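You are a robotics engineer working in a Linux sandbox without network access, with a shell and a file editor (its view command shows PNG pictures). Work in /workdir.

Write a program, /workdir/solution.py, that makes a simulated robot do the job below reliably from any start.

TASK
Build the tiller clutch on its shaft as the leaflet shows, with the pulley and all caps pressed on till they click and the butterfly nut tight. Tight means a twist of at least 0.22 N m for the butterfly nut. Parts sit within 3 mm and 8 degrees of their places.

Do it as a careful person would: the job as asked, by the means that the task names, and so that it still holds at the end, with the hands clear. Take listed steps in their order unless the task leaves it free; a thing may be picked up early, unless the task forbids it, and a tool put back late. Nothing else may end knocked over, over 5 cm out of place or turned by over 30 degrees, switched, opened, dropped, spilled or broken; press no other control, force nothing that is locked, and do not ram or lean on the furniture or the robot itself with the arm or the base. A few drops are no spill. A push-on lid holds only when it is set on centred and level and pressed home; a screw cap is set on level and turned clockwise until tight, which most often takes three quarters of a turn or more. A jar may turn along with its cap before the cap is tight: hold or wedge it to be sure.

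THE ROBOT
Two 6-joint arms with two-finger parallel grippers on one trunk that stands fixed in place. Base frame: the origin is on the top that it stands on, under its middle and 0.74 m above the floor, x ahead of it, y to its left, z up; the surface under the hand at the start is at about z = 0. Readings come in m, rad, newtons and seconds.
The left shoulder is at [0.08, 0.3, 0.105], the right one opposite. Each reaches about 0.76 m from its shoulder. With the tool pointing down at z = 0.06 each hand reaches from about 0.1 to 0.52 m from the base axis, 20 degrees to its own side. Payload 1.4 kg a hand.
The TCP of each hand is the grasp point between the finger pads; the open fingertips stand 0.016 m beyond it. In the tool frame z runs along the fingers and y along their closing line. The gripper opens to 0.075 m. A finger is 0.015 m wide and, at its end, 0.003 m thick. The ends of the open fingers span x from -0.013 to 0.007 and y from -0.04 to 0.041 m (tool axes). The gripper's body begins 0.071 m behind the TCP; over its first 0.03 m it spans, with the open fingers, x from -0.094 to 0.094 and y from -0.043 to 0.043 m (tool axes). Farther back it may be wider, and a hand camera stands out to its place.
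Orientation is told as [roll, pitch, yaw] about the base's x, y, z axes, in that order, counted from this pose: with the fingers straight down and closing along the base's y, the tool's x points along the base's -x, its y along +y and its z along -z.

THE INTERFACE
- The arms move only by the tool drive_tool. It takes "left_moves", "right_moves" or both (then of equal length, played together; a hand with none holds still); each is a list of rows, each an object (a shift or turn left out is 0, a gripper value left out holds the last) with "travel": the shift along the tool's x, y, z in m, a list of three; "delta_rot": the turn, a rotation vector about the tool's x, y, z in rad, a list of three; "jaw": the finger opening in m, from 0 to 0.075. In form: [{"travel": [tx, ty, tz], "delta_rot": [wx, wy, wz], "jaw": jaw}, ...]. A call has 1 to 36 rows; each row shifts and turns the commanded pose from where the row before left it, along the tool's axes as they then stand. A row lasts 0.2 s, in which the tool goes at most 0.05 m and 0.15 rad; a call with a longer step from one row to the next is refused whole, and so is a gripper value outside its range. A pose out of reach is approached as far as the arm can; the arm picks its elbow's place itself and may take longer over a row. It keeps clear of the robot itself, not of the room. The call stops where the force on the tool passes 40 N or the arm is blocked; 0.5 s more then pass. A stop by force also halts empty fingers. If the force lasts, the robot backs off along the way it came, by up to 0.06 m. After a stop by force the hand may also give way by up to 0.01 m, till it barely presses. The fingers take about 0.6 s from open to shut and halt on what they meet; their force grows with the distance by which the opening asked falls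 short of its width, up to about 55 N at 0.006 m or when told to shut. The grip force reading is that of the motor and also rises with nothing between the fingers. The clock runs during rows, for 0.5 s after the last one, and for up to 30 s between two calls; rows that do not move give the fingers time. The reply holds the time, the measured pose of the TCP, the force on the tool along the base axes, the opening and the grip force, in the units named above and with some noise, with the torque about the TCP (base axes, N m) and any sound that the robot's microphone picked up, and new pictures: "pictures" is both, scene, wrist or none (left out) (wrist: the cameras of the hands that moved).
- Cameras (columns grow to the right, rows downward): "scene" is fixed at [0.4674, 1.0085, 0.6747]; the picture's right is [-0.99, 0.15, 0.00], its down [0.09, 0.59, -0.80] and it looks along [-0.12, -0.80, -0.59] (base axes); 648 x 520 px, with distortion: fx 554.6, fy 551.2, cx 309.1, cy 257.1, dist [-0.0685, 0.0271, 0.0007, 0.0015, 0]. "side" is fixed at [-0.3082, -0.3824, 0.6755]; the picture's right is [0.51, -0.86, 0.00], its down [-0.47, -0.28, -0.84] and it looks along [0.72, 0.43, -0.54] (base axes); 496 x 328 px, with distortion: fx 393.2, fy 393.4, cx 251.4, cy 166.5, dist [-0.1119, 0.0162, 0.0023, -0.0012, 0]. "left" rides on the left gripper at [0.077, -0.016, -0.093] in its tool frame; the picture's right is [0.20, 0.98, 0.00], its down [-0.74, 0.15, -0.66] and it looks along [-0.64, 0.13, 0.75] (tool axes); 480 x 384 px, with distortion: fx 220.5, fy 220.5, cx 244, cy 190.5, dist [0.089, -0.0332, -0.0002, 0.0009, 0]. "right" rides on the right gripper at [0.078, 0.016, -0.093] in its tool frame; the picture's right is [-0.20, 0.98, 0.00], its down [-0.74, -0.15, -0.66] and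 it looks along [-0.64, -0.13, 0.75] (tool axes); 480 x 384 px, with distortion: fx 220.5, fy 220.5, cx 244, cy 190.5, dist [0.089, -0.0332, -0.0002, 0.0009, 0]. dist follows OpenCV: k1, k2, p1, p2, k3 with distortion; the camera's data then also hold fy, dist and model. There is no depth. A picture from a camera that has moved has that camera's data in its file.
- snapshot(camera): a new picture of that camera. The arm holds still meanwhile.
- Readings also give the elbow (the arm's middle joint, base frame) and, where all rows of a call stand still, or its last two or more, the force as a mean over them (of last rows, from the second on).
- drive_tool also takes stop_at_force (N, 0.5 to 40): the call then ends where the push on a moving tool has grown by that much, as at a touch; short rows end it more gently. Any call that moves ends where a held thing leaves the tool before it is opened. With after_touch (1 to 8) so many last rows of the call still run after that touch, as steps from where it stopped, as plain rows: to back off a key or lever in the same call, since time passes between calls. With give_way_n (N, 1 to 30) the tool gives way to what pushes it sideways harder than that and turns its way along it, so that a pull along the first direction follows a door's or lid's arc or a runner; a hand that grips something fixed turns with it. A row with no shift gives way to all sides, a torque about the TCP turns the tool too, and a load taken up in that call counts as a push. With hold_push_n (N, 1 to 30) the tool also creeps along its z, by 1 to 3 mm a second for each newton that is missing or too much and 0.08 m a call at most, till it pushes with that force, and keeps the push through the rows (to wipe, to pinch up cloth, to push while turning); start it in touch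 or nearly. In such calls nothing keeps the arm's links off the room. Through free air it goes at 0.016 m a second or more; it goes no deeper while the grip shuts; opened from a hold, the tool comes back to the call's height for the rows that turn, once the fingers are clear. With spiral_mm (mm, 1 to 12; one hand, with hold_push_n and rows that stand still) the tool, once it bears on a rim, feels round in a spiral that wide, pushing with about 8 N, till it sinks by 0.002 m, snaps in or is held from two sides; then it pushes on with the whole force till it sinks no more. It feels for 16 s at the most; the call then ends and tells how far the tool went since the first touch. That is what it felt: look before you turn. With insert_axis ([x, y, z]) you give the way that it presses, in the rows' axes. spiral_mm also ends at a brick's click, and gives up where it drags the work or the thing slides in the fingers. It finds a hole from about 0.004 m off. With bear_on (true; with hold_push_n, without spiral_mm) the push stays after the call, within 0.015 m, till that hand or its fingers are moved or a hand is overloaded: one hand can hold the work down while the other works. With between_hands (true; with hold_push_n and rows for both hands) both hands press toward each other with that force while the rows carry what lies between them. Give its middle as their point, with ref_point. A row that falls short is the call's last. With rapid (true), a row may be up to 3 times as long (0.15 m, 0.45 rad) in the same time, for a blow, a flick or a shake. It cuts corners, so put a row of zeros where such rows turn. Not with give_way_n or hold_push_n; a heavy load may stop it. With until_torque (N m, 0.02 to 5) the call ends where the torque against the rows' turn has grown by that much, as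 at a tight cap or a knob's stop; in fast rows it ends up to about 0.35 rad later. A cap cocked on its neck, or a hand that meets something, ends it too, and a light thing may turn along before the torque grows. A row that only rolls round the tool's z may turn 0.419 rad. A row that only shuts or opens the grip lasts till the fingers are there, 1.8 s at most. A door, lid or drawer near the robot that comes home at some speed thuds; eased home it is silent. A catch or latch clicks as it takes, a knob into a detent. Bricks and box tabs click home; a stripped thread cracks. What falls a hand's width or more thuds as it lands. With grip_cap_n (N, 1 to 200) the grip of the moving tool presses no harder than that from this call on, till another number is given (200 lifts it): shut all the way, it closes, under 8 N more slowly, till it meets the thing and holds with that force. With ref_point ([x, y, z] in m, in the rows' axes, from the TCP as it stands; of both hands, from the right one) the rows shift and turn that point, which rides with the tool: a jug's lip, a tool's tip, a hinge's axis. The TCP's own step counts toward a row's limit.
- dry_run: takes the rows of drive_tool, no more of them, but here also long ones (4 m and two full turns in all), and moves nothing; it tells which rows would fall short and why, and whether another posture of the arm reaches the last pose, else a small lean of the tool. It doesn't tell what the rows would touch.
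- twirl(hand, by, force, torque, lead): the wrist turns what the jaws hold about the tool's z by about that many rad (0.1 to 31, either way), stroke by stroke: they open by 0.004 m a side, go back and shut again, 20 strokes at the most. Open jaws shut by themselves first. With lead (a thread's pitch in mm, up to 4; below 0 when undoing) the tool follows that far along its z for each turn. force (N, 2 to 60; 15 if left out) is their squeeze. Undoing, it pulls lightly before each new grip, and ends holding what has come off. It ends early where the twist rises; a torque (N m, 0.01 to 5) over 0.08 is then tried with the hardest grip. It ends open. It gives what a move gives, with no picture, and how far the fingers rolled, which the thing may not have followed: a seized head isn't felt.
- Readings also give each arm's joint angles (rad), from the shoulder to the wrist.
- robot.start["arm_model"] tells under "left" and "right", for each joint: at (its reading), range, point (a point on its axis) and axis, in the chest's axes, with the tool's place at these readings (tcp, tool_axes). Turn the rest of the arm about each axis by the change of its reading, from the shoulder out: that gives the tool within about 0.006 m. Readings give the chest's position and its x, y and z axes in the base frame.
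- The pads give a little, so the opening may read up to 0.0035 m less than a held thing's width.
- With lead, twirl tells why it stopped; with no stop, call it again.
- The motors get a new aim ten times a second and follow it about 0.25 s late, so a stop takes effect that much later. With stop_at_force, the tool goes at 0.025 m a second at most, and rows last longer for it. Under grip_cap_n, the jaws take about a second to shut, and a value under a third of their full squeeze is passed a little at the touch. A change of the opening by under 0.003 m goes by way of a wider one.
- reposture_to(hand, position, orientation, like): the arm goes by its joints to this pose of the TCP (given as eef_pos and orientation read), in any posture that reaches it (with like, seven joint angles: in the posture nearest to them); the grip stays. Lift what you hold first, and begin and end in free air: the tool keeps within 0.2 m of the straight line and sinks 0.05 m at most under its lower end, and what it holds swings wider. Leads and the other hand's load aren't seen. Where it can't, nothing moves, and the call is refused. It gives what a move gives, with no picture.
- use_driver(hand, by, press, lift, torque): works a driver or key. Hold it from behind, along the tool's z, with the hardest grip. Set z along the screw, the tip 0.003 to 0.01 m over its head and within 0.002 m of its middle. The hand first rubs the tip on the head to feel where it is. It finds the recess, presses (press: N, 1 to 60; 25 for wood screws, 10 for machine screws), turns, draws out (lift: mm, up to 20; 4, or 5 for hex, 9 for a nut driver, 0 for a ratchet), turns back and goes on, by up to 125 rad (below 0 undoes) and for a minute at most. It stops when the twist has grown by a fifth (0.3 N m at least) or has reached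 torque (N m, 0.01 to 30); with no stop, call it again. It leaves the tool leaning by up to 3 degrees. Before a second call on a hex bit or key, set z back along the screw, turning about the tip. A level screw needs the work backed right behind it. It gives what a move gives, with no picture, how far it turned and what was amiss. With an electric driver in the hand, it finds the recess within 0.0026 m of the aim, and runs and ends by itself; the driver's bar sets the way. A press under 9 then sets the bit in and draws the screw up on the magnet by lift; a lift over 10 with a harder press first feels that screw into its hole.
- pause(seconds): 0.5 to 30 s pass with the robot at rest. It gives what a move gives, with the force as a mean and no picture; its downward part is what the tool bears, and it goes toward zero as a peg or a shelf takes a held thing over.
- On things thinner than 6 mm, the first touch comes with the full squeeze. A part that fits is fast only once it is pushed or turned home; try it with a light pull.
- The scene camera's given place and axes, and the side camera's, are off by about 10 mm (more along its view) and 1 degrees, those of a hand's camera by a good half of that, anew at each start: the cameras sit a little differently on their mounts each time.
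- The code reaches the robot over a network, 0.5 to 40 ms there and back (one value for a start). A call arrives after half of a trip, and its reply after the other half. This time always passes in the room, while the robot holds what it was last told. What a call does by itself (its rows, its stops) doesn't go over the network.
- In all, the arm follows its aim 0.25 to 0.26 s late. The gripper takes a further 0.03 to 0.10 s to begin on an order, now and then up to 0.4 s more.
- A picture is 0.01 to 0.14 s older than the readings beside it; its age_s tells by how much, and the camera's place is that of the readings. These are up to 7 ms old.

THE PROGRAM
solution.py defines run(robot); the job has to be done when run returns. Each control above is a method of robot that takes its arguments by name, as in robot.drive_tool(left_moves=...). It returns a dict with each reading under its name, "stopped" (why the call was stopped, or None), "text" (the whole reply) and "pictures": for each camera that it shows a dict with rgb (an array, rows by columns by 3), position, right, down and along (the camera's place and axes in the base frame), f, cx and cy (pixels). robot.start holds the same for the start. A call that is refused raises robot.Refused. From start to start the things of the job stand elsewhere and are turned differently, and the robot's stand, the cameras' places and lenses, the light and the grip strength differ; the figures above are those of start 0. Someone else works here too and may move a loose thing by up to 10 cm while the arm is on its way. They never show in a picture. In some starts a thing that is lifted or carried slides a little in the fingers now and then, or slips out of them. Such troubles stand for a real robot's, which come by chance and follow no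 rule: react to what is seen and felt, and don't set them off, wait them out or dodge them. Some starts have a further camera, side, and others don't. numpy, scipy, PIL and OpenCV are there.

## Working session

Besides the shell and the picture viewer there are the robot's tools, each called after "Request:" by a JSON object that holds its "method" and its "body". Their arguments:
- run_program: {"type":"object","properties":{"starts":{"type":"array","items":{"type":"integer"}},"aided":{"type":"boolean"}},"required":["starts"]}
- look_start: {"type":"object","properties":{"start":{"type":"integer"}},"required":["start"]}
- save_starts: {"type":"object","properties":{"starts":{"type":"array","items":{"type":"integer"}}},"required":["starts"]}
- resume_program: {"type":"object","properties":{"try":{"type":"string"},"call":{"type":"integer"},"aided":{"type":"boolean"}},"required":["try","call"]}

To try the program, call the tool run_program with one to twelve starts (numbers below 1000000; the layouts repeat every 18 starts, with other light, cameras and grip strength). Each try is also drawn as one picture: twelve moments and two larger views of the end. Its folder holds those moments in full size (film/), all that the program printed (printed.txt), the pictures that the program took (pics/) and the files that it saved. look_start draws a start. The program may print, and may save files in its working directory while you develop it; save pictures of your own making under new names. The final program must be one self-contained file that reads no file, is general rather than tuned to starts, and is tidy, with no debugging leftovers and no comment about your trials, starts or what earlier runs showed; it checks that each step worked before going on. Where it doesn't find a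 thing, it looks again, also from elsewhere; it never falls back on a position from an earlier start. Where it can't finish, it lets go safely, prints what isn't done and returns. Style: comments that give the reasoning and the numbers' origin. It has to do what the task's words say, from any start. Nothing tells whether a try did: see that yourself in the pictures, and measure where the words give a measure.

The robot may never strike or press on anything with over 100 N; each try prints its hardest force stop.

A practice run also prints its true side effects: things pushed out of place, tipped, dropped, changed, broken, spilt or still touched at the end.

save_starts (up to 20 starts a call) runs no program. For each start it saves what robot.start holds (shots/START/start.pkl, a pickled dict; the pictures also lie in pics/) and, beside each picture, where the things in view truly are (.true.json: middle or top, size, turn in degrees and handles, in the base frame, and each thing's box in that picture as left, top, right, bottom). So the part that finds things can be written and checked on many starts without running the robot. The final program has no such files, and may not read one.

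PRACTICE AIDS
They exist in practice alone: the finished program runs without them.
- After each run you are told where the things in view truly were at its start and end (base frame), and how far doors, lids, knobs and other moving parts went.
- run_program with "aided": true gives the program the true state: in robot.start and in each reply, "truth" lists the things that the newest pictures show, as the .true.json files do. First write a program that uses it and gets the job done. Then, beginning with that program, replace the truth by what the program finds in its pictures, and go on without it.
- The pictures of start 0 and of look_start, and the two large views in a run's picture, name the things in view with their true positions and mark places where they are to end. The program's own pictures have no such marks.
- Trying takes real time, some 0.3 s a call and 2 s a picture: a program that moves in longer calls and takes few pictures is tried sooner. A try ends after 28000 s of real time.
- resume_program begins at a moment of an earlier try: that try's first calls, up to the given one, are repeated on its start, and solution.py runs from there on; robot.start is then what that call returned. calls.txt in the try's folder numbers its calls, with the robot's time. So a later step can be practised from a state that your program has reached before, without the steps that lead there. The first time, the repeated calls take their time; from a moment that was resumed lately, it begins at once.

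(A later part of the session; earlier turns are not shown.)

```bash
cd /workdir && cat src/50_finding.py src/55_spotting.py src/60_room.py
```

```text
# --------------------------------------------------------------------------------------------
# Finding things on the table.
# --------------------------------------------------------------------------------------------


def tints(view):
    """Log brightness, warmth (red over blue) and redness (red over green), against the table's.

    The table is the bluest large area of any picture, and its hue is even through shadows, so
    it takes out each camera's exposure and colour cast.
    """
    red, green, blue = np.moveaxis(np.log(cv2.GaussianBlur(np.float32(view.rgb), (0, 0), 0.7) + 8), 2, 0)
    tint = np.dstack([(red + green) / 2, red - blue, red - green])
    some = cv2.blur(tint, (7, 7))[::4, ::4][view.clear[::4, ::4] > 0]
    some = some[some[:, 0] >= min(np.log(55), some[:, 0].max())]
    return tint - np.median(some[some[:, 1] < np.percentile(some[:, 1], 3) + 0.12], 0)


def base_guesses(view):
    """The likeliest places of the base: a grey plate with table round it and a white label."""
    cell = 4 * MM
    x, y = np.meshgrid(np.arange(0, 0.9, cell), np.arange(-0.7, 0.7, cell), indexing="ij")
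    pixels = view.pixels(np.eye(4), np.dstack([x, y, 0 * x + 8 * MM]))
    bright, warm, _ = np.moveaxis(sample(tints(view), pixels), 2, 0)
    seen = view.shows(pixels)
    table = seen & (warm < 0.1) & (bright > -0.7)
    grey = seen & (warm > 0.1) & (warm < 0.6) & (bright > -0.9) & (bright < 0.2)
    white = seen & (warm > 0.1) & (bright > 0.15)
    steps = np.arange(-32, 33) * cell / MM
    yaws = np.arange(0, 360, 7.5) * DEG
    scores = []
    for yaw in yaws:
        ahead = steps[:, None] * np.cos(yaw) + steps * np.sin(yaw)
        aside = steps * np.cos(yaw) - steps[:, None] * np.sin(yaw)
        beyond = np.maximum(abs(ahead) - 70, abs(aside) - 75)
        label = (abs(ahead + 61) < 8) & (abs(aside) < 42)
        zones = ((table, abs(beyond - 10) < 7), (grey, (abs(beyond + 11) < 9) & ~label), (white, label))
        shares = [cv2.filter2D(np.float32(mask), -1, np.float32(zone) / zone.sum()) for mask, zone in zones]
        scores.append(shares[0] * shares[1] * (0.3 + shares[2]))
    scores = np.array(scores)
    for _ in range(2):
        k, i, j = np.unravel_index(scores.argmax(), scores.shape)
        if scores[k, i, j] > 0.05:
            yield flat(x[i, j], y[i, j], yaws[k])
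        scores[:, np.hypot(x - x[i, j], y - y[i, j]) < 0.08] = 0


def seek_base(view, guess, doubt, shape=base_shape):
    """Fits the base where the guess may be some centimetres and degrees off."""
    poses = guess @ flat(*combinations(*[np.arange(-42, 43, 3) * MM] * 2, np.arange(-9, 10, 3) * DEG))
    first = poses[view.scan(shape, poses, 2.5).argmax()]
    return view.fit(shape, guess, doubt, (8, 8, 6, 4, 3, 2, 2), first)


def find_base(view, aim):
    """The best fit of the base in a view, or None. The plate looks much alike from all four sides."""
    guesses = [guess @ turn(Z, quarter * np.pi / 2) for guess in base_guesses(view) for quarter in range(4)]
    doubts = [spread(0.012, aim, inverse(guess) @ view.pose) + spread([0.03, 0.03, 0], [0, 0, 0.2]) for guess in guesses]
    fits = [seek_base(view, guess, doubt) for guess, doubt in zip(guesses, doubts)]
    return max((fit for fit in fits if fit.count > 250), key=lambda fit: fit.score, default=None)


def find_leaflet(views, base):
    """The leaflet stands somewhere behind the base, facing it. Gives its pose and a score."""
    plain = [copy(view) for view in views]
    for view in plain:
        # Its print has many straight lines, so it is sought in a picture of paper and not paper.
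        bright, warm, _ = np.moveaxis(tints(view), 2, 0)
        paper = np.float32(warm > 0.1) * np.clip(bright + 0.3, 0, 1) * 30
        view.colours = cv2.morphologyEx(paper, cv2.MORPH_CLOSE, np.ones((7, 7)))[..., None] * np.float32([1, 0, 0])
    grid = combinations(np.arange(0.23, 0.37, 0.01), np.arange(-0.3, 0.301, 0.01), np.arange(-111, -68, 3) * DEG)
    poses = base @ flat(*grid)
    for blur, step in ((4.0, 3 * MM), (2.0, 1 * MM), (1.2, 0.0)):
        scores = sum(view.scan(leaflet_shape, poses, blur) for view in plain)
        best = poses[scores.argmax()]
        poses = best @ flat(*combinations(*np.outer([1, 1, 3], np.arange(-5, 6) * step)))
    return best, scores.max()
# Farther from a hand's camera than this, a pin cap is under 8 pixels wide.
SIGHT = 0.4
# The table as a map, as far as the arms reach.
CELL = 0.005
CELLS = np.dstack(np.meshgrid(np.arange(-0.2, 0.9, CELL), np.arange(-0.95, 0.95, CELL), 0, indexing="ij"))


def cells_from(point):
    return length(CELLS[..., :2] - point[:2])


def not_table(tint):
    """Shiny sides mirror the table's blue, but the drum's are darker than any shadow."""
    return (tint[..., 1] > 0.1) | (tint[..., 0] < -1.0)


def bare_cells(view, tint):
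    """The cells that a picture shows to be empty for 15 mm around."""
    bare = cv2.erode(~not_table(tint) * view.clear, np.ones((3, 3)))
    bare = sample(bare, view.pixels(np.eye(4), CELLS), cv2.INTER_NEAREST)
    bare[length(CELLS - view.pose[:3, 3]) > 2.5 * MM * view.focal[0]] = 0
    return cv2.erode(bare, np.ones((7, 7))) > 0


def patches(view, tint):
    """The outline and hue of each patch that isn't table, and of each coloured patch among them."""
    for mask in (not_table(tint), tint[..., 1] > 0.6):
        mask = cv2.morphologyEx(mask * view.clear, cv2.MORPH_CLOSE, np.ones((3, 3)))
        count, labels, sizes, _ = cv2.connectedComponentsWithStats(mask)
        for label in range(1, count):
            if 15 < sizes[label, cv2.CC_STAT_AREA] < mask.size / 5:
                patch = labels == label
                _, warm, red = np.percentile(tint[patch], 70, axis=0)
                hue = RED if red > 0.55 and red > 0.6 * warm else YELLOW if warm > 0.65 else GREY
                yield cv2.convexHull(np.float32(np.argwhere(patch)[:, ::-1]))[:, 0], hue


def rests_of(kind):
    """The poses that a part may have on the table, but for its place."""
    return turn(Z, np.arange(0, 2 * np.pi / len(kind.alike), 15 * DEG))


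def refit(view, kind, guess, reach):
    """A resting part as the picture shows it, up to reach (m) from the guess.

    Its merit is 1 for the usual score, with all edges in sight or at least 150 points of them.
    """
    step = 1.2 * length((guess - view.pose)[:3, 3]) / view.focal[0]
    steps = np.arange(-(reach // step), reach / step) * step
    poses = shift(*combinations(steps, steps)) @ guess
    doubt = spread([0.02, 0.02, 0], [0, 0, 0.15], inverse(guess) @ shift(*(guess @ kind.middle)[:3, 3]))
    fit = view.fit(kind.shape, guess, doubt, (3, 2, 2), poses[view.scan(kind.shape, poses).argmax()])
    shown = min(1, fit.count / min(len(view.edges(kind.shape, fit.pose)), 150))
    return Thing(kind, fit.pose, fit.score * shown / kind.par)


def recognise(view, outline, hue, rests):
    """The part that explains a patch best, out of kinds with their resting poses; or None."""
    centre = (outline.min(0) + outline.max(0)) / 2
    guesses = []
    for kind in (kind for kind in rests if kind.hue == hue):
        for rest in rests[kind]:
            middle = (rest @ kind.middle)[:3, 3]
            pose = shift(*(view.on_level(centre, middle[Z])[0] - middle)) @ rest
            own = cv2.convexHull(np.float32(view.pixels(pose, view.edges(kind.shape, pose)[:, :3])))[:, 0]
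            miss = centre - (own.min(0) + own.max(0)) / 2
            shared = cv2.intersectConvexConvex(own + miss, outline)[0]
            pose = shift(*(view.on_level(centre + miss, middle[Z])[0] - middle)) @ rest
            size = np.ptp(own, axis=0).max() * length((pose - view.pose)[:3, 3]) / view.focal[0]
            guesses.append((shared / (cv2.contourArea(own) + cv2.contourArea(outline) - shared), kind, pose, size))
    guesses = sorted((guess for guess in guesses if guess[0] > 0.35 and guess[3] < 0.3), key=lambda guess: -guess[0])
    return best_of(refit(view, kind, pose, 3 * MM + size / 6) for _, kind, pose, size in guesses[:6])


def best_of(things):
    return max(things, key=lambda thing: thing.merit, default=None)


def washers_on(view, board):
    return [best_of(refit(view, kind, peg, 5 * MM) for kind in (THRUST_WASHER, TOP_WASHER)) for peg in board.pose @ PEGS]
# --------------------------------------------------------------------------------------------
# Keeping clear. The arms are sets of balls; all else is boxes with rounded upright edges.
# --------------------------------------------------------------------------------------------

Solid = namedtuple("Solid", "pose half rounding")

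# On free moves the soft arm strays up to 12 mm from its path.
TRAVEL_GAP = 0.02


def box(pose, xs, ys, zs):
    """A box between these limits (mm) in the frame pose."""
    limits = np.array([xs, ys, zs]) * MM
    return Solid(pose @ shift(*limits.mean(1)), np.ptp(limits, axis=1) / 2, 0.0)


def cylinder(pose, x, y, radius, low, high):
    return box(pose, (x, x), (y, y), (low, high))._replace(rounding=radius * MM)


def distance_to(solid, points):
    beyond = abs(carry(inverse(solid.pose), points)) - solid.half
    sideways = length(np.maximum(beyond[:, :2], 0)) + np.minimum(beyond[:, :2].max(1), 0) - solid.rounding
    beyond = np.c_[sideways, beyond[:, Z]]
    return length(np.maximum(beyond, 0)) + np.minimum(beyond.max(1), 0)


def mast_solids():
    """The mast that leans back between the arms."""
    return [
        cylinder(np.eye(4), 0, 0, 52, 0, 35),
        cylinder(np.eye(4), 0, 0, 42, 0, 90),
        cylinder(shift(z=0.07) @ turn(Y, -MAST_LEAN), 0, 0, 28, 0, 700),
    ]


MAST_LEAN = 17 * DEG


def slab(top):
    """The table, and all over it up to this height (mm)."""
    return box(np.eye(4), (-2000, 2000), (-2000, 2000), (-1000, top))


def foot_solids(arm):
    """An arm's foot and its plate, as large as the robot's own guard against itself takes them."""
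    return [cylinder(FEET[arm.side], 0, 0, 70, -105, 22), box(FEET[arm.side], (-45, 45), (-112, 112), (-105, -45))]


def bench_solids(base):
    """The wall and its lamp. The base is bolted to the bench, so they are measured from it."""
    lamp = base @ shift(0.25, -0.33, 0.4) @ turn(Y, -62 * DEG)
    return [
        box(base, (440, 1500), (-2000, 2000), (0, 2000)),
        cylinder(lamp, 0, 0, 100, -30, 10),
        box(base, (260, 440), (-420, -240), (305, 470)),
    ]


def leaflet_solids(leaflet):
    return [
        box(leaflet @ SHEET, (-213, 213), (-3, SHEET_HEIGHT + 3), (-10, 3)),
        box(leaflet, (-210, 210), (-97, 97), (0, 8)),
    ]


def link_balls(arm, opening):
    """For each link, balls (x, y, z, radius) that cover it with some 5 mm to spare.

    The fingers get nothing to spare, since they have to go close to things.
    """
    upper = [(0, 0, z, 46) for z in (20, 70, 120, 170, 220)] + [(0, 0, 264, 54)]
    fore = [(-35, 0, 30, 50)] + [(-60, 0, z, 42) for z in (65, 100, 135, 170, 205)]
    wrist = [(0, 0, 0, 49), (0, 0, 37, 40), (-50, 0, 45, 38), (-68, 0, 74, 46)]
    hand = [(0, 0, z, 35) for z in (0, 28, 56)]
    side = np.sign(arm.mount[Y, 3])
    tool = [(x, y, -76, 18) for x in (-82, -58, -33, -8) for y in (-33, -11, 11, 33)]
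    tool += [(x, side * (6 + x / 8), -114, 14) for x in (0, 22, 44, 66)] + [(89, side * 18, -107, 23)]
    sections = finger_corners(opening, np.array([14.4, 10, 5, 0, -7, -14, -22, -31, -42, -55]))[0] / MM
    for (front, inner, z), (_, outer, _), (back, _, _), _ in sections:
        radius = (outer - inner) / 2
        for x in np.linspace(front - radius, back + radius, 2 + int((front - back) / max(12, 3 * radius))):
            tool += [(x, sign * (inner + radius), z, radius) for sign in (1, -1)]
    return [np.array(balls) * MM for balls in (upper, fore, wrist, hand, tool)]


# Where the balls of the tool and of its fingers begin, in the list of all.
TOOL_BALLS, FINGER_BALLS = 19, 40


def balls_at(arm, q, opening, load=()):
    """The centres (posture, ball, xyz) and radii of an arm's balls; load is points in the tool's frame."""
    balls = link_balls(arm, opening)
    balls[-1] = np.r_[balls[-1], np.c_[np.reshape(load, (-1, 3)), np.zeros(len(load))]]
    centres = [carry(frame, own[:, :3]) for frame, own in zip(arm.frames(np.reshape(q, (-1, 6))), balls)]
    return np.concatenate(centres, 1), np.concatenate(balls)[:, 3]


def gaps(arm, q, solids, opening, load=(), enough=0.04, alone=False):
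    """How far each ball stays from the solids and, unless alone, the other arm, up to enough."""
    centres, radii = balls_at(arm, q, opening, load)
    points, sizes = centres.reshape(-1, 3), np.tile(radii, len(centres))
    gap = np.full(len(points), enough)
    other = next(one for one in arm.link.arms if one is not arm)
    for solid in solids + foot_solids(other):
        reach = abs(solid.pose[:3, :3]) @ (solid.half + [solid.rounding, solid.rounding, 0]) + enough
        near = np.arange(len(points))
        for axis in (Z, Y, X):
            near = near[abs(points[near, axis] - solid.pose[axis, 3]) < reach[axis] + sizes[near]]
        gap[near] = np.minimum(gap[near], distance_to(solid, points[near]) - sizes[near])
    others, other_radii = balls_at(other, other.q, other.opening)
    near = np.flatnonzero(((points > others.min(1) - 0.15) & (points < others.max(1) + 0.15)).all(1))
    for size in () if alone else (0.025, 0.055):
        tree = cKDTree(others[0][(other_radii > 0.025) == (size > 0.025)])
        gap[near] = np.minimum(gap[near], tree.query(points[near], distance_upper_bound=0.15)[0] - size - sizes[near])
    gap = gap.reshape(centres.shape[:2])
    # The hand must also keep off its own upper arm and the foot under it.
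    hand = centres[:, 16:]
    foot = np.min([distance_to(solid, hand.reshape(-1, 3)) for solid in foot_solids(arm)], 0).reshape(hand.shape[:2])
    axis = centres[:, 5:6] - centres[:, :1]
    share = np.clip(((hand - centres[:, :1]) * axis).sum(-1) / np.square(axis).sum(-1), 0, 1)
    upper = length(hand - centres[:, :1] - share[..., None] * axis) - radii[0]
    gap[:, 16:] = np.minimum(gap[:, 16:], np.minimum(foot, upper) - radii[16:])
    return gap


def route(arm, goal, solids, load=(), margin=TRAVEL_GAP):
    """Postures that lead clear of everything to the goal: the shortest way through a random net.

    Where an end lies closer to something than the margin, the way has to lead away from it.
    """
    opening = max(arm.opening, arm.jaw)
    ends = np.array([arm.q, goal])
    end_gaps = gaps(arm, ends, solids, opening, load)

    def clear(q):
        need = end_gaps - 2 * MM + 0.03 * abs(q[:, None] - ends).max(-1, keepdims=True)
        able = leeway(q) > min(leeway(ends).min(), 0.05) - 0.01
        return able & (gaps(arm, q, solids, opening, load) >= np.minimum(margin, need.min(1))).all(1)

    if clear(densely(ends, 0.03)).all():
        return ends[1:]
    random = np.random.default_rng(0)
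    for count, scatter in ((60, 0.25), (120, 0.6)):
        share = np.clip(random.uniform(-0.4, 1.4, (count, 1)), 0, 1)
        nodes = ends[0] + share * (ends[1] - ends[0])
        nodes[:, 1:5] += random.uniform(0, 1, (count, 1)) ** 2 * (TUCKED - nodes)[:, 1:5]
        nodes += random.normal(size=nodes.shape) * random.uniform(0, scatter, (count, 1))
        lifted = arm.solve(shift(z=np.array([[0.02], [0.05], [0.09]])) @ arm.frames(ends)[-1]).reshape(-1, 6)
        nodes = np.r_[lifted, nodes]
        nodes = nodes[leeway(nodes) > 0.08]
        nodes = np.r_[ends, nodes[clear(nodes) & (nodes[:, 2] < 2.9) & (nodes[:, 2] > 0.5)]]
        cost, proven = length((nodes[:, None] - nodes) * JOINT_COSTS) + 0.05, set()
        while np.isfinite((found := dijkstra(cost, indices=1, return_predecessors=True))[0][0]):
            path = [0]
            while path[-1] != 1:
                path.append(found[1][path[-1]])
            for a, b in zip(path, path[1:]):
                if (a, b) not in proven and not clear(densely(nodes[[a, b]], 0.03)).all():
                    cost[a, b] = cost[b, a] = np.inf
                    break
                proven.add((a, b))
            else:
                return nodes[path[1:]]
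    if margin > TRAVEL_GAP / 2:
        return route(arm, goal, solids, load, margin / 2)
    raise Setback(f"the {arm.side} arm finds no clear way")


# Drawn in and up: the hand passes over the leaflet, and stays within 0.25 m of the arm's foot.
TUCKED = np.array([0, -0.55, 1.55, 1.4, 0, 0])
JOINT_COSTS = np.array([1, 1, 0.8, 0.6, 0.5, 0.4])
```

```bash
cd /workdir && cat src/70_bench.py src/80_planning.py
```

```text
# --------------------------------------------------------------------------------------------
# What is known of the bench, and the looking that keeps it up to date.
# --------------------------------------------------------------------------------------------


class Bench:
    def __init__(self, robot):
        self.link = Link(robot)
        self.arms = self.link.arms
        self.random = np.random.default_rng(1)
        self.calibration = self.leaflet = None
        self.things = []
        self.rests = {kind: rests_of(kind) for kind in (SHOE, PIN_CAP, SLEEVE, DRUM, PULLEY, NUT, THREAD_CAP, BOARD)}
        # For each cell of the map: how likely a part is to be there, and how often it was looked at.
        self.chance, self.looks = np.ones(CELLS.shape[:2]), np.zeros(CELLS.shape[:2])

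    @property
    def base(self):
        return self.calibration.base

    def solids(self, but=(), close=False):
        """All there is to keep clear of. Unless close, that takes in parts that weren't seen yet."""
        solids = mast_solids() + ([] if close else [slab(35)])
        if self.calibration:
            solids += bench_solids(self.base) + [box(self.base, (-70, 70), (-75, 75), (0, 12))]
            solids += [cylinder(self.base, *post) for post in (BASE_POSTS if close else [(0, 0, 43, 0, 65), (0, 0, 8, 0, SHAFT_TOP)])]
        if self.leaflet is not None:
            solids += leaflet_solids(self.leaflet)
        return solids + [solid for thing in self.things if thing not in but for solid in thing.solids()]

    def loose(self, kind=None):
        return [thing for thing in self.things if not thing.fitted and kind in (None, thing.kind)]

    def on_table(self, points, margin=0.0):
        """Whether points lie over the bench, which is 0.85 m by 1.3 m with the base in its middle."""
        return (abs(carry(inverse(self.base), points)[..., :2]) < np.array([0.42, 0.65]) - margin).all(-1)

    def free_seats(self, step):
        """All poses in the room that the next part of a step may end in."""
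        taken = [thing.middle for thing in self.things if thing.fitted and thing.kind == step.kind]
        seats = self.base @ step.seats
        seats = seats[[all(apart(seat, pose) > 0.01 for pose in taken) for seat in seats @ step.kind.middle]]
        return seats if step.kind == SHOE else (seats[:, None] @ turn(Z, ROUND)).reshape(-1, 4, 4)

    def travel(self, arm, goal, held=None, margin=TRAVEL_GAP):
        if leeway(goal) < 0:
            raise Setback(f"the {arm.side} arm can't reach there")
        arm.follow(route(arm, goal, self.solids(but=[held]), held.load() if held else (), margin))

    def make_way_for(self, arm):
        self.park(next(other for other in self.arms if other is not arm))
        arm.jaw = WIDEST

    def park(self, arm, margin=TRAVEL_GAP):
        """Tucks an arm away, turned from the other arm as far as there is room."""
        outward = np.sign(FEET[arm.side][Y, 3])
        options = TUCKED + np.outer(np.arange(-0.2, 1.25, 0.1), [outward, 0, 0, 0, 0, 0])
        room = gaps(arm, options, self.solids(), 0.075, enough=0.06)[:, 1:].min(1)
        goal = options[np.argmax(room - 0.01 * abs(options[:, 0] - 0.6 * outward))]
        if abs(goal - arm.q).max() > 0.15:
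            self.travel(arm, goal, margin=margin)

    def viewpoints(self, arm, point, nearest, farthest, margin, count=120):
        """Random postures whose camera has the point in the half of its picture without fingers."""
        draw = partial(self.random.uniform, size=4000)
        tools = hand_at(draw(-np.pi, np.pi), draw(-0.4, 0.7), draw(-0.6, 0.6))
        distance = nearest + (farthest - nearest) * draw(0, 1) ** 2
        sight = unit(np.c_[draw(-0.3, 0.3), draw(-0.5, -0.35), np.ones(4000)]) * distance[:, None]
        tools[:, :3, 3] = point - carry(tools @ arm.eye, sight[:, None])[:, 0]
        rise = unit((tools @ arm.eye)[:, :3, 3] - point)[:, Z]
        q = arm.solve(tools)
        q = q[(leeway(q) > 0.1) & (q[:, 2] > 0.6) & (rise > 0.5)][: 3 * count]
        if len(q):
            q = q[gaps(arm, q, self.solids(), 0.075, enough=margin)[:, 2:].min(1) >= margin][:count]
        return q

    def get_bearings(self):
        pictures = self.link.robot.start["pictures"]
        for arm in self.arms:
            if arm.see_own_fingers(pictures[arm.side]) < 0.45:
                raise Setback(f"the {arm.side} camera doesn't show its fingers")
        views = {name: View(picture) for name, picture in pictures.items() if name not in FEET}
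        fits = {name: find_base(view, 1 * DEG) for name, view in views.items()}
        fits = {name: fit for name, fit in fits.items() if fit and fit.score > 0.4}
        self.calibration = Calibration(self.arms, max(fits.values(), key=lambda fit: fit.score).pose)
        for name, fit in fits.items():
            view = views[name]
            doubt = spread(0.01, 0.6 * DEG, inverse(self.base) @ view.pose)
            view.pose = self.base @ inverse(view.fit(base_shape, self.base, doubt, first=fit.pose).pose) @ view.pose
        self.leaflet, score = find_leaflet([views[name] for name in fits], self.base)
        print("leaflet", score, {name: fit.score for name, fit in fits.items()})
        for arm in self.arms:
            self.park(arm, 0.035)
        for name in fits:
            self.notice(views[name])
        for arm in self.arms:
            self.make_way_for(arm)
            self.calibrate(arm)

    def calibrate(self, arm, count=8):
        """Looks at the base from the postures about which the least is known."""
        views = []
        for _ in range(2 * count):
            sure = len(views) >= 2
            q = self.viewpoints(arm, self.base[:3, 3] + [0, 0, 0.035], 0.19, 0.45, 0.03 if sure else 0.05)
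            try:
                self.travel(arm, q[self.calibration.news(arm, q).argmax()], margin=TRAVEL_GAP if sure else 0.035)
            except Setback as setback:
                print(setback)
                continue
            view = arm.look()
            fit = seek_base(view, self.base, 4 * self.calibration.doubt_in(view) + spread(3 * MM, 0.5 * DEG))
            if fit.score > 0.42 and fit.count > 250:
                self.calibration.add(view, fit)
                views.append(view)
            if len(views) == count:
                break
        else:
            raise Setback(f"the {arm.side} hand's camera can't make out the base")
        for view in views:
            view.pose = arm.camera(view.q, view.play)
            self.notice(view)

    def notice(self, view):
        """Brings what is known of the loose parts up to date from a picture."""
        tint, eye = tints(view), view.pose[:3, 3]
        bare = bare_cells(view, tint)
        for thing in self.loose():
            if bare.flat[cells_from(thing.middle[:3, 3]).argmin()]:
                self.forget(thing)
        self.chance[bare] = np.minimum(self.chance[bare], 1) * 0.05
        screens = self.solids(but=self.loose(), close=True) + [solid for arm in self.arms for solid in foot_solids(arm)]
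        explained = []
        for outline, hue in patches(view, tint):
            centre = outline.mean(0)
            ray = np.linspace(eye, view.on_level(centre, 0.01)[0], 100)
            if (
                not self.on_table(ray)[-1]
                or min(distance_to(solid, ray).min() for solid in screens) < 0
                or any(cv2.pointPolygonTest(other, centre.tolist(), False) > 0 for other in explained)
            ):
                continue
            thing = recognise(view, outline, hue, self.rests) if length(ray[-1] - eye) < SIGHT else None
            if thing and thing.merit > SURE:
                explained.append(outline)
                for found in [thing] + (washers_on(view, thing) if thing.kind is BOARD else []):
                    self.enter(found, length(ray[-1] - eye))
            else:
                self.chance[cells_from(ray[-1]) < 0.015] = 30

    def enter(self, found, distance):
        """Notes a part. Two can't be in one place, so there the nearer and clearer sight of it wins."""
        if found.merit < SURE:
            return
        found.merit -= distance
        for thing in self.loose():
            room = max(0.018, 0.8 * min(thing.kind.holds[0].width, found.kind.holds[0].width))
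            if (thing.kind is BOARD) == (found.kind is BOARD) and apart(thing.middle, found.middle) < room:
                if found.merit > thing.merit:
                    thing.kind, thing.merit = found.kind, found.merit
                    thing.move_to(found.pose)
                return
        self.things.append(found)

    def forget(self, thing):
        """A part isn't where it was; most likely it is somewhere near."""
        self.things.remove(thing)
        self.chance += 0.02 + 3 * np.exp(-((cells_from(thing.middle[:3, 3]) / 0.12) ** 2))
        self.looks[:] = 0

    def look_at(self, point):
        """A look from close by and as steeply as can be, by the nearer arm if it can get there."""
        for arm in sorted(self.arms, key=lambda arm: length(FEET[arm.side][:3, 3] - point)):
            self.make_way_for(arm)
            q = self.viewpoints(arm, point, 0.2, SIGHT, TRAVEL_GAP)
            if len(q):
                sight = arm.camera(q)[:, :3, 3] - point
                self.travel(arm, q[np.argmin(length(sight) - 0.3 * unit(sight)[:, Z] + 0.03 * length(q - arm.q))])
                return self.notice(arm.look())

    def search(self, wanted, looks):
        """Looks where a part is likeliest to be, till there are as many loose ones as wanted."""
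        points = CELLS.reshape(-1, 3) + [0, 0, 5 * MM]
        reach = np.min([cells_from(foot[:3, 3]) for foot in FEET.values()], 0)
        within = (self.on_table(CELLS, 0.03) & (reach < 0.8)) * np.exp(-((cells_from(self.base[:3, 3]) / 0.35) ** 2))
        for _ in range(looks):
            if all(len(self.loose(kind)) >= count for kind, count in wanted.items()):
                return
            taken = self.solids(close=True) + [solid for arm in self.arms for solid in foot_solids(arm)]
            free = np.min([distance_to(solid, points) for solid in taken], 0).reshape(within.shape)
            promise = self.chance * within * np.clip(free / 0.03, 0, 1) ** 2 * 0.1**self.looks
            point = points[cv2.GaussianBlur(promise, (0, 0), 5).argmax()]
            self.looks[cells_from(point) < 0.06] += 1
            print("search", point[:2].round(2), [k.name for k, c in wanted.items() if len(self.loose(k)) < c])  #D
            try:
                self.look_at(point)
            except Setback as setback:
                print(setback)

    def base_in(self, view):
        """The base as this picture shows it, which takes out what the arm's model errs by here."""
        posts = []
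        for thing in self.things:
            for x, y, radius, low, high in thing.kind.posts:
                x, y, z = carry(inverse(self.base) @ thing.pose, [[x * MM, y * MM, low * MM]])[0] / MM
                posts.append((x, y, radius + 1.5, z, z + high - low))
        fit = view.fit(partial(base_shape, posts=posts), self.base, 4 * self.calibration.doubt_in(view), (3, 2, 2))
        note("base", view, partial(base_shape, posts=posts), self.base, fit)  #D
        return fit.pose if fit.score > 0.4 else self.base


# Wrong shapes get up to 0.75 of a part's usual score.
SURE = 0.8
# --------------------------------------------------------------------------------------------
# Choosing grips. The farther out, the more the hand has to be tipped to reach; a part keeps that
# tip in the fingers, so the grip has to suit both the place where it lies and its seat.
# --------------------------------------------------------------------------------------------

# The hand comes down on a part from this high, and opens this much wider than the part.
APPROACH = 0.045
SPARE = 0.016
# A grip that makes the part be put down and taken anew counts as this much strain.
DETOUR = 6.0


def strain(arm, tools, solids, opening, rise):
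    """How awkward tool poses and the way straight up from them are; infinite where impossible."""
    flat_tools = tools.reshape(-1, 4, 4)
    q = arm.solve(shift(z=rise * np.array([[0], [0.4], [1]])) @ flat_tools)
    room = np.minimum(leeway(q), np.nan_to_num(q[..., 2] - STRAIGHT_ELBOW) / 2).min(0)
    able = room > 0.025
    q = q[:, able]
    gap = gaps(arm, q, solids, opening, enough=0.015, alone=True)
    gap = gap.reshape(3, -1, gap.shape[1]).min(0)
    centres, radii = balls_at(arm, q[0], opening)
    body = np.minimum(gap, centres[..., Z] - radii)[:, :FINGER_BALLS].min(1) + 3 * MM
    fingers = gap[:, FINGER_BALLS:].min(1)
    closeness = 5 * MM / np.maximum(body, 1e-6) + 7 * MM / np.maximum(fingers, 1e-6)
    lean = np.pi - lean_of(flat_tools[able])
    cost = np.full(len(flat_tools), np.inf)
    cost[able] = np.where(closeness < 8, closeness, np.inf) + 0.08 / room[able] + 0.1 * abs(q[0, :, 5]) + 2 * lean**2
    return cost.reshape(tools.shape[:-2])


def table_strain(bench, arm, thing, hold, tools):
    return strain(arm, tools, bench.solids([thing], close=True), hold.opening(SPARE), APPROACH)


def seat_strain(bench, arm, thing, step, grasps):
    """The strain at each free seat with each grasp."""
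    # The fingertips are meant to end next to the part below, so the last 5 mm aren't looked at.
    tools = (shift(z=5 * MM) @ bench.free_seats(step))[:, None] @ grasps
    opening = step.kind.holds[0].opening(SPARE / 2)
    return strain(arm, tools, bench.solids([thing], close=True), opening, step.rise + HOVER - 5 * MM)


Plan = namedtuple("Plan", "strain thing arm hold grasp")


def choose_grasp(bench, step, whim=0.0):
    """The easiest way to take a part for a step. With some whim, a way that failed isn't chosen again."""
    things, turns = bench.loose(step.kind), turn(Z, step.kind.alike)[:, None]
    plans = []
    for arm in bench.arms:
        seating = seat_strain(bench, arm, things[0], step, step.kind.holds[0].grasps).min(0)
        for hold, onward in zip(step.kind.holds, (np.minimum(seating, DETOUR), DETOUR)):
            for thing in things:
                cost = table_strain(bench, arm, thing, hold, thing.pose @ turns @ hold.grasps) + onward
                cost += whim * bench.random.uniform(size=cost.shape)
                plans.append(Plan(cost.min(), thing, arm, hold, (turns @ hold.grasps).reshape(-1, 4, 4)[cost.argmin()]))
    return min(plans, key=lambda plan: plan.strain)


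def choose_spot(bench, arm, thing, hold, step):
    """A pose on the table for a held part, from where it is easy to take it on to its seat."""
    spots = flat(*combinations(np.arange(0.14, 0.55, 0.04), np.arange(-0.6, 0.61, 0.04)))
    others = bench.solids([thing], close=True)
    room = np.min([distance_to(solid, spots[:, :3, 3] + [0, 0, 5 * MM]) for solid in others], 0)
    reach = np.sort([abs(apart(spots, foot) - 0.36) for foot in FEET.values()], 0)
    rank = reach[0] + 0.5 * reach[1] - 4 * np.minimum(room, 0.11) + 9 * ~bench.on_table(spots[:, :3, 3], 0.1)
    spots = spots[np.argsort(rank)[:20], None] @ turn(Z, ROUND[::2]) @ shift(-thing.kind.middle[X, 3])
    final, onward = thing.kind.holds[0], []
    for taker in bench.arms:
        seating = np.minimum(seat_strain(bench, taker, thing, step, final.grasps).min(0), 50)
        good = np.argsort(seating)[:3]
        onward.append((table_strain(bench, taker, thing, final, spots[:, :, None] @ final.grasps[good]) + seating[good]).min(-1))
    onward = np.minimum(np.min(onward, 0), 100)
    if len(thing.kind.alike) > 2:
        onward = onward.min(1, keepdims=True)
    cost = table_strain(bench, arm, thing, hold, spots @ inverse(thing.grip)) + onward
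    return cost.min(), spots[np.unravel_index(cost.argmin(), cost.shape)]
```

```bash
cd /workdir && cat src/85_handling.py src/87_nut.py src/90_run.py; cat dev/build.py dev/ed.py dev/full.py; cat dev/tr.sh
```

```text
# --------------------------------------------------------------------------------------------
# Handling the parts.
# --------------------------------------------------------------------------------------------

# Where to aim a part that catches on its pin, in turn. Play and chamfers forgive about 0.8 mm.
NUDGES = np.r_[np.zeros((2, 2)), circle(1.3)[::6], circle(2.6)[::3]] * MM


class Errand:
    """One arm's work on one part."""

    def __init__(self, bench, step, thing, arm, hold):
        self.bench, self.step, self.thing, self.arm, self.hold = bench, step, thing, arm, hold
        self.kind = thing.kind

    def tool_for(self, pose, height=0.0):
        """The tool's pose that has the held part so high over a pose."""
        return shift(z=height) @ pose @ inverse(self.thing.grip)

    def miss(self, pose):
        """How far the held part's middle is from where it would be at a pose."""
        return ((self.arm.tool @ self.thing.grip - pose) @ self.kind.middle)[:3, 3]

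    def confirm(self):
        """A last look before reaching down, as someone may have moved the part."""
        bench, thing = self.bench, self.thing
        view, before = self.arm.look(), thing.middle
        bench.notice(view)
        if thing not in bench.loose(self.kind):
            raise Setback(f"the {self.kind.name} is no longer there")
        seen = refit(view, self.kind, thing.pose, 0.018)
        note("confirm", view, self.kind.shape, thing.pose, Fit(seen.pose, 0, 0, seen.merit, 0))  #D
        if seen.merit < 0.55:
            bench.forget(thing)
            raise Setback(f"the {self.kind.name} doesn't show where it was")
        thing.move_to(seen.pose)
        if apart(thing.middle, before) > 0.008 or length(between(before, thing.middle)[3:]) > 10 * DEG:
            raise Setback(f"the {self.kind.name} lies differently than it seemed")

    def take(self, grasp):
        """Picks the part up, with the tool at the pose grasp in the part's frame."""
        arm, thing = self.arm, self.thing
        self.bench.make_way_for(arm)
        self.bench.travel(arm, arm.solve(shift(z=APPROACH) @ thing.pose @ grasp))
        self.confirm()
        tool = thing.pose @ grasp
        arm.jaw = self.hold.opening(SPARE)
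        arm.settle(shift(z=0.02) @ tool)
        arm.slide(tool, 0.2)
        arm.set_jaw(0, grip_cap_n=200)
        note("closed", (between(tool, arm.tool)[:3] / MM).round(1), arm.opening)  #D
        # The fingers centre what they close on.
        thing.grip = shift(y=-between(arm.tool, tool)[Y]) @ inverse(arm.tool) @ thing.pose
        arm.slide(shift(z=APPROACH) @ tool)
        self.check_grip()

    def holds(self):
        """The pads give, so the opening reads up to 3.5 mm under the part's width."""
        return abs(self.arm.opening + 1.2 * MM - self.hold.width) < 2.8 * MM

    def check_grip(self):
        """Looks how the part sits in the fingers. Gives the picture."""
        arm, thing = self.arm, self.thing
        if not self.holds():
            raise Setback(f"the {self.kind.name} isn't in the fingers as it should be")
        view, guess = arm.look(), arm.tool @ thing.grip
        level = self.kind.middle @ turn(Z, yaw_of(inverse(thing.grip)))
        fit = view.fit(self.kind.outline, guess, spread([3 * MM, 0.5 * MM, 1 * MM], [0.01, 0.04, 0.02], level), (4, 3, 2, 2))
        note("grip", view, self.kind.outline, guess, fit)  #D
        thing.pose, thing.grip = fit.pose, inverse(arm.tool) @ fit.pose
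        return view

    def let_go(self, pose, rise):
        self.arm.bear()
        self.arm.set_jaw(self.hold.opening(SPARE / 2))
        self.thing.pose, self.thing.grip = pose, None
        self.arm.slide(shift(z=rise) @ self.arm.tool)

    def put_down(self):
        """Sets the part on a free spot of the table, to be taken anew."""
        cost, spot = choose_spot(self.bench, self.arm, self.thing, self.hold, self.step)
        if not np.isfinite(cost):
            raise Setback(f"there is no place to put the {self.kind.name} down")
        self.bench.travel(self.arm, self.arm.solve(self.tool_for(spot, APPROACH)), self.thing)
        self.arm.slide(self.tool_for(spot, 0.012))
        self.arm.slide(self.tool_for(spot, -2 * MM), 0.2, free=False)
        self.thing.merit = 0
        self.let_go(spot, APPROACH)

    def feed(self, seat, aside):
        """Lowers the part in short steps, so that it never presses hard, as far as it goes."""
        while True:
            goal = max(self.miss(seat)[Z] - 0.01, -2 * MM)
            self.arm.slide(shift(*aside) @ self.tool_for(seat, goal), 0.15, free=False)
            if not self.holds():
                raise Setback(f"the {self.kind.name} has left the fingers")
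            if not 0.5 * MM < self.miss(seat)[Z] < goal + 4 * MM or goal <= -2 * MM:
                return self.miss(seat)[Z]

    def press(self, clicks):
        """Presses harder and harder till the count of clicks is reached; they take about 12 N."""
        for push in (10, 16, 22):
            if self.bench.link.clicks < clicks:
                self.arm.bear(push)
        self.arm.bear()
        return self.bench.link.clicks >= clicks

    def install(self, seat):
        """Brings the held part over its seat and down onto it, and lets go."""
        bench, arm, thing, step = self.bench, self.arm, self.thing, self.step
        clicks, over = bench.link.clicks + 1, step.rise + HOVER
        bench.travel(arm, arm.solve(self.tool_for(seat, over + 5 * MM)), thing)
        arm.slide(self.tool_for(seat, over), 0.2)
        seat = bench.base_in(self.check_grip()) @ inverse(bench.base) @ seat
        arm.settle(self.tool_for(seat, step.rise + 4 * MM))
        trim = np.zeros(2)
        for nudge in NUDGES:
            height = self.feed(seat, nudge + trim)
            note("fed", (self.miss(seat) / MM).round(1), arm.force)  #D
            trim = np.clip(trim + 0.7 * (nudge - self.miss(seat)[:2]), -3 * MM, 3 * MM)
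            if height < step.slack and (not step.clicks or self.press(clicks)):
                break
            arm.slide(self.tool_for(seat, min(height, step.rise) + 8 * MM), 0.3, free=False)
        else:
            raise Setback(f"the {self.kind.name} doesn't go on")
        note("seated", (self.miss(seat) / MM).round(1))  #D
        thing.fitted = True
        self.let_go(seat, over - self.miss(seat)[Z])

    def height_seen(self):
        """Looks how high over its seat the fitted part is, and how it is turned."""
        view, thing = self.arm.look(), self.thing
        seat = self.bench.base_in(view) @ inverse(self.bench.base) @ thing.pose
        heights = shift(z=np.arange(-3, 12) * MM)
        fits = []
        for yaw in np.arange(0, np.pi, 10 * DEG) if self.kind is NUT else [0]:
            poses = seat @ turn(Z, yaw) @ heights
            guess = poses[view.scan(self.kind.outline, poses).argmax()]
            fits.append(view.fit(self.kind.outline, guess, spread([0.4 * MM, 0.4 * MM, 2 * MM], [0.01, 0.01, 0.05]), (2, 2)))
        fit = max(fits, key=lambda fit: fit.score)
        note("verify", view, self.kind.outline, seat, fit)  #D
        thing.pose = thing.pose @ turn(Z, yaw_of(inverse(seat) @ fit.pose))
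        return (fit.pose - seat)[Z, 3]

    def recover(self):
        """After a setback: gets the hand clear, and the part back on the table or off the list."""
        arm, thing = self.arm, self.thing
        arm.bear()
        clear = SHAFT_TOP * MM + HOVER if apart(arm.tool, self.bench.base) < 0.07 else APPROACH
        rise = clear - (arm.tool @ (FINGERTIPS if thing.grip is None else thing.grip))[Z, 3]
        if rise > 0:
            arm.slide(shift(z=rise) @ arm.tool, free=False)
        if thing.grip is not None:
            thing.pose = arm.tool @ thing.grip
            if arm.opening > 1.5 * MM:
                self.put_down()
            else:
                self.bench.forget(thing)
# --------------------------------------------------------------------------------------------
# The butterfly nut. Over the shaft the hand can't always point straight down, so it swings
# round the shaft as it is, stroke by stroke. Closing fingers turn the nut to a grip on its hub
# or on its wing tips, however it stands.
# --------------------------------------------------------------------------------------------

# The wings span 39 mm.
CLEAR_OF_WINGS = 0.054
THREAD_PITCH = 1.5 * MM
# The nut runs with 0.04 N m. Readings err by up to 0.1 N m, hence the margin over 0.22 N m.
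SEATED, TIGHT = 0.15, 0.38
STROKE_ROWS = 25
HUB = Hold(18, 3)


def choose_stroke(bench, nut):
    """The arm and tool poses of the longest clockwise stroke round the nut, half a turn at most."""
    headings = -np.arange(2 * STROKE_ROWS) * np.pi / STROKE_ROWS
    tools = (nut.pose @ turn(Z, headings))[:, None] @ HUB.grasps
    strokes = (np.arange(len(headings))[:, None] + np.arange(STROKE_ROWS + 1)) % len(headings)
    options = []
    for arm in bench.arms:
        cost = np.maximum.accumulate(strain(arm, tools, bench.solids([nut], close=True), CLEAR_OF_WINGS, 0.02)[strokes], 1)
        merit = np.arange(STROKE_ROWS + 1)[:, None] - cost
        first, rows, grasp = np.unravel_index(merit.argmax(), merit.shape)
        options.append((merit.max(), arm, tools[strokes[first, : rows + 1], grasp]))
    return max(options, key=lambda option: option[0])[1:]


def tighten(bench, nut, step):
    arm, stroke = choose_stroke(bench, nut)
    errand = Errand(bench, step, nut, arm, HUB)
    middle = len(stroke) // 2
    over = shift(z=step.rise + HOVER) @ stroke[middle]
    bench.make_way_for(arm)
    bench.travel(arm, arm.solve(over))
    height = max(errand.height_seen(), 0)
    arm.jaw = CLEAR_OF_WINGS
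    arm.slide(shift(z=height) @ stroke[middle])
    squeeze, torque = 20, SEATED
    for _ in range(40):
        path = arm.solve(shift(z=height) @ stroke)
        arm.follow(path[length(path - arm.q).argmin() :: -1])
        arm.set_jaw(0, grip_cap_n=squeeze)
        stopped = arm.drive((path + arm.bias + arm.give(path, 3))[1:], until_torque=torque)
        note("stroke", len(stroke), arm.opening, arm.force, arm.torque, stopped[:60])  #D
        arm.bear()
        arm.set_jaw(CLEAR_OF_WINGS)
        height = max(height - THREAD_PITCH * len(stroke) / STROKE_ROWS / 2, 0)
        if "torque" in stopped:
            if torque == TIGHT:
                break
            squeeze, torque = 200, TIGHT
    else:
        raise Setback("the butterfly nut doesn't come tight")
    at = length(path - arm.q).argmin()
    arm.follow(path[np.linspace(at, middle, abs(at - middle) + 1).astype(int)])
    arm.jaw = WIDEST
    arm.slide(over)
    if errand.height_seen() > 3 * MM:
        raise Setback("the butterfly nut has jammed short of its seat")
# --------------------------------------------------------------------------------------------
# The job.
# --------------------------------------------------------------------------------------------


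def fit_part(bench, step):
    """Gets one part of a step onto its seat, with a fresh start after each setback."""
    for attempt in range(8):
        bench.search({step.kind: 1}, 25)
        if not bench.loose(step.kind):
            raise Setback(f"no {step.kind.name} is to be seen")
        cost, thing, arm, hold, grasp = choose_grasp(bench, step, 0.3 * attempt)
        note("plan", step.kind.name, arm.side, round(cost, 1), round(np.pi - lean_of(grasp), 1), thing.pose[:2, 3].round(3))  #D
        if not np.isfinite(cost):
            raise Setback(f"the {step.kind.name} is out of reach")
        errand = Errand(bench, step, thing, arm, hold)
        try:
            errand.take(grasp)
            costs = seat_strain(bench, arm, thing, step, inverse(thing.grip))
            if hold is not step.kind.holds[0] or costs.min() > DETOUR + 2 * attempt:
                errand.put_down()
            else:
                errand.install(bench.free_seats(step)[costs.argmin()])
                errand.height_seen()
        except Setback as setback:
            print(setback)
            errand.recover()
        if thing.fitted:
            return thing
    raise Setback(f"the {step.kind.name} didn't go on in eight attempts")


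def run(robot):
    bench = Bench(robot)
    bench.get_bearings()
    bench.search({step.kind: len(step.seats) for step in STEPS}, 20)
    for step in STEPS:
        for _ in step.seats:
            thing = fit_part(bench, step)
        if step.kind is NUT:
            tighten(bench, thing, step)
    for arm in bench.arms:
        bench.park(arm)
import glob,sys
def build(out='/workdir/dev/prog.py'):
    s='\n\n\n'.join(open(f).read().strip('\n') for f in sorted(glob.glob('/workdir/src/*.py')))+'\n'
    open(out,'w').write(s); return s
if __name__=='__main__': build(*sys.argv[1:])
import glob
def F(f): return glob.glob('/workdir/src/'+f+'*')[0]
def sub(f,a,b,n=1):
    s=open(F(f)).read(); assert a in s,(f,a); open(F(f),'w').write(s.replace(a,b) if n==0 else s.replace(a,b,n))
def span(f,a,z,b):
    """replace from a up to (not including) z; z=None: to the end"""
    s=open(F(f)).read(); i=s.index(a); j=s.index(z,i+1) if z else len(s); open(F(f),'w').write(s[:i]+b+s[j:])
from harness import *
NAMES={'shoe':'clutch shoe','drum':'clutch drum','pulley':'belt pulley'}
S=dict(rec=None,kind=None,b=None); IM=[]; NOTES=[]
def near_truth():
    b,rec=S['b'],S['rec']; a=S.get('arm'); T=[t for t in rec.log[-1].get('truth',[]) if t['name']==NAMES.get(S['kind'],S['kind'])]
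    if not T or not a: return ''
    p=[x for x in b.arms if x.side==a][0].tool[:3,3]; t=min(T,key=lambda t:length(t['centre']-p)); return f"T{np.round(np.array(t['centre'])*1000).astype(int)} y{t['yaw']:.0f} t{t.get('tilt')}"
def note(tag,*a):
    if tag=='plan': S['kind'],S['arm']=a[:2]
    if a and isinstance(a[0],View):
        v,sh,g,f=a; im=crop(v,[(sh,f.pose)],150,1.0 if tag=='base' else 1.7,text=f"{S['rec'].n} {tag} {f.score:.2f}"); IM.append(im); NOTES.append((S['rec'].n,tag,S['kind'],g,f.pose,f.score,im,v.pose,v.arm.tool,v.arm.side,np.packbits(v.clear)))
        a=(np.round(between(g,f.pose)*K6,1),round(f.score,2))
    print(' ' if tag!='plan' else '',S['rec'].n,tag,*a,near_truth() if tag not in('base','plan') else '',file=S['f'],flush=True)
def say(*a): print(S['rec'].n,'!',*a,file=S['f'],flush=True); (a[0]!='search' and a[0]!='leaflet') and print(S['rec'].n,*a)
prog.note=note; prog.print=say
def ck(b,name):
    n=S['rec'].n; pickle.dump(b,open(f'ck{n}.pkl','wb')); print('== ck',n,name,round(max(r.get('clock',0) for r in S['rec'].log[-3:])),file=S['f'],flush=True)
def job(b,upto=None):
    for step in STEPS:
        while sum(t.fitted and t.kind is step.kind for t in b.things)<len(step.seats): ck(b,step.kind.name); fit_part(b,step)
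        if step.kind is NUT and not getattr(b,'tight',0): ck(b,'tighten'); S['kind']=NUT.name; S['arm']='left'; tighten(b,[t for t in b.things if t.fitted and t.kind is NUT][0],step); b.tight=1
        if step.kind is upto: return
    ck(b,'done')
    for a in b.arms: b.park(a)
    print('DONE clicks',b.link.clicks)
def main(resume=None,body=job):
    def run(robot):
        rec=S['rec']=Rec(robot); S['f']=open('trace.txt','w'); NOTES.clear()
        try:
            if resume: b=S['b']=restore(rec,*resume)
            else:
                b=S['b']=Bench(rec); b.get_bearings(); ck(b,'bearings'); b.search({s.kind:len(s.seats) for s in STEPS},20)
            body(b)
        except Setback as e: say('GAVE UP',e)
        except Exception: say(traceback.format_exc()[-600:])
        pickle.dump(rec.log,open('log.pkl','wb')); pickle.dump(NOTES,open('notes.pkl','wb'))
    return run
#!/bin/bash
# tr.sh run_start lo hi [exclude-regex]
sed 's/  */ /g; s/\[ /[/g; s/^ //; s/ \]/]/g' /workdir/runs/$1/trace.txt | awk -v lo=$2 -v hi=$3 '($1!="==" && $1>=lo && $1<=hi) || ($1=="==" && $3>=lo && $3<=hi)' | grep -v -E "${4:-seated| base }" | cut -c1-120
```

```bash
cd /workdir && cat dev/harness.py dev/lg.py dev/plan_test.py dev/t19.py | head -120; ls runs | tail -25
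```

```text
from dv import *
import traceback
class Rec:
    def __init__(s,robot,n0=0):
        s._r=robot; s.start=robot.start; s.Refused=robot.Refused; s.log=[dict(robot.start,name='start',args={},tag='')]; s.tag=''; s.n=n0; s.t={}
    def __getattr__(s,name):
        if name.startswith('_'): raise AttributeError(name)
        def f(**k):
            t=time.time(); s.n+=1
            try: r=getattr(s._r,name)(**k)
            except s.Refused as e: s.log.append(dict(name=name,args=k,tag=s.tag,refused=str(e),n=s.n)); raise
            a=s.t.setdefault(name,[0,0]); a[0]+=1; a[1]+=time.time()-t
            s.log.append(dict(r,name=name,args=k,tag=s.tag,n=s.n)); return r
        return f
    def __reduce__(s): return (type(None),())
    def save(s): pickle.dump(s.log,open('log.pkl','wb')); print({k:(a,round(b)) for k,(a,b) in s.t.items()},'cpu',round(time.process_time()))
def extra(r): return [l for l in r.get('text','').split('\n') if l and not l.startswith(('left_','right_','clock','chest','stops so')) and 'joints allow' not in l]
def checkpoint(b,name=''):
    n=b.link.robot.n; pickle.dump(b,open(f'ck{n}.pkl','wb')); print('== ck',n,name)
def kind_named(n): return {k.name:k for k in vars(prog).values() if isinstance(k,Kind)}[n]
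Kind.__reduce__=lambda k:(kind_named,(k.name,))
def restore(rec,run,n):
    b=pickle.load(open(glob.glob(f'/workdir/runs/{run}*/ck{n}.pkl')[0],'rb')); b.link.robot=rec
    if rec: rec.n=n
    if run<'036': b.calibration.old=b.base; b.calibration.adjust(); b.calibration.adjust(); D=b.base@inverse(b.calibration.old); b.leaflet=D@b.leaflet; [setattr(t,'pose',D@t.pose) for t in b.things]
    return b
def guarded(f):
    def run(robot):
        rec=Rec(robot)
        try: f(rec)
        except Exception: print(traceback.format_exc()[-900:])
        rec.save()
    return run
class Sim:
    """kinematic stand-in for offline tests"""
    Refused=KeyError
    def __init__(s,st): s.start=st
def track(L,side):
    a=[x for x in Link(Sim(L[0])).arms if x.side==side][0]; C=a.told.copy(); O=[]
    for i,r in enumerate(L):
        rows=r['args'].get(side+'_moves') if 'args' in r else None
        if rows:
            for w in rows: C=C@motion(w.get('travel',[0]*3)+w.get('delta_rot',[0]*3))
            a.read(r); J=between(a.told_tool(a.q),a.told_tool(a.q+1e-6*np.eye(6)))/1e-6; R=a.told[:3,:3]
            O.append(np.r_[a.q,posture(inverse(FEET[side])@C),-J@np.r_[a.force@R,a.torque@R],i])
    return np.array(O)
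from harness import *
# lg.py run start lo hi name
L=log(int(sys.argv[1]),sys.argv[2])
for r in L:
    if int(sys.argv[3])<=r.get('n',0)<=int(sys.argv[4]):
        if r['name']=='drive_tool' and 'refused' not in r:
            s='left' if 'left_moves' in r['args'] else 'right'; p=np.array(r[s+'_eef_pos']); T=[t for t in r.get('truth',[]) if len(sys.argv)>5 and sys.argv[5] in t['name']]; t=min(T,key=lambda t:length(t['centre']-p),default=None)
            print(r['n'],s[0],len(r['args'][s+'_moves']),np.round(p*1000).astype(int),np.round(r[s+'_contact_force']).astype(int),r[s+'_opening'],t and (t['centre'],t['yaw'],t['tilt']),*[x[:170].replace('the commanded pose is now the measured one','') for x in extra(r)])
        else: print(r['n'],r['name'],r.get('refused',''))
from harness import *
KN={'clutch shoe':SHOE,'pin cap':PIN_CAP,'thrust washer':THRUST_WASHER,'bearing sleeve':SLEEVE,'clutch drum':DRUM,'belt pulley':PULLEY,'top washer':TOP_WASHER,'butterfly nut':NUT,'thread cap':THREAD_CAP,'washer peg board':BOARD}
B=pickle.load(open('/workdir/dev/B.pkl','rb'))
class C: pass
def tp(t): return flat(*t['centre'][:2],t['yaw']*DEG,.021 if t['name'].endswith('washer') else 0)@shift(-.0307*('shoe' in t['name']))
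def bench(s):
    b=Bench(Sim(start(s))); b.calibration=C(); b.calibration.base=B[s]; T=truth(s)
    b.leaflet=next((tp(t) for t in T if 'leaflet' in t['name']),B[s]@flat(.3,0,-np.pi/2))
    b.things=[Thing(KN[t['name']],tp(t)) for t in T if t['name'] in KN]; return b
if __name__=='__main__':
  for s in map(int,sys.argv[1:]):
    b=bench(s); o=[]; t0=time.time()
    for step in STEPS:
        for _ in step.seats:
            loose=b.loose(step.kind); txt=step.kind.name
            for k in range(3 if loose else 0):
                c,th,a,h,g=choose_grasp(b,step); txt+=f' {a.side[0]}{np.pi-lean_of(g):.1f}'+'*'*(h is not step.kind.holds[0])
                if not np.isfinite(c): txt+=' NOPICK'; break
                th.grip=inverse(g); S=b.free_seats(step); cs=seat_strain(b,a,th,step,g)[:,0]+99*(h is not step.kind.holds[0]); txt+=f'({c-min(cs.min(),DETOUR):.1f}+{cs.min():.1f})'
                if cs.min()<(DETOUR if k==0 else 99): th.pose=S[cs.argmin()]; th.fitted=True; break
                c,th.pose=choose_spot(b,a,th,h,step); txt+=f'>{c:.0f}>'
            if not loose: th=Thing(step.kind,None); b.things.append(th)
            if not th.fitted: th.pose=b.free_seats(step)[0]; th.fitted=True; txt+=' FAIL'*bool(loose)
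            if '>' in txt or 'FAIL' in txt or c>7: o.append(txt)
    print(s,round(time.time()-t0),' | '.join(o),flush=True)
from plan_test import *
def cks(d): return sorted(int(f.split('ck')[-1][:-4]) for f in glob.glob(d+'/ck*.pkl'))
if __name__=='__main__':
  for d in sorted(glob.glob('/workdir/runs/033_*')):
    b=restore(None,d.split('/')[-1],cks(d)[1]); o=[]; T=[t for r in pickle.load(open(d+'/log.pkl','rb'))[:cks(d)[1]] for t in r.get('truth',[])]
    D=[]
    for th in b.things:
        c=[(th.pose-tp(t))[:2,3] for t in T if KN.get(t['name']) is th.kind]
        if c: D.append(min(c,key=length))
    print(d[-2:],np.round(np.median(D,0)*1000),[np.round(a.errors[FOOT][:3]*1000) for a in b.arms])
026_start52
027_start29
028_start29
029_start29
030_start29
031_start29
032_start29
032_start40
033_start54
033_start56
033_start57
033_start58
033_start59
033_start60
033_start61
033_start63
033_start66
033_start67
033_start69
033_start71
034_start0
035_start54
036_start54
037_start54
038_start54
```

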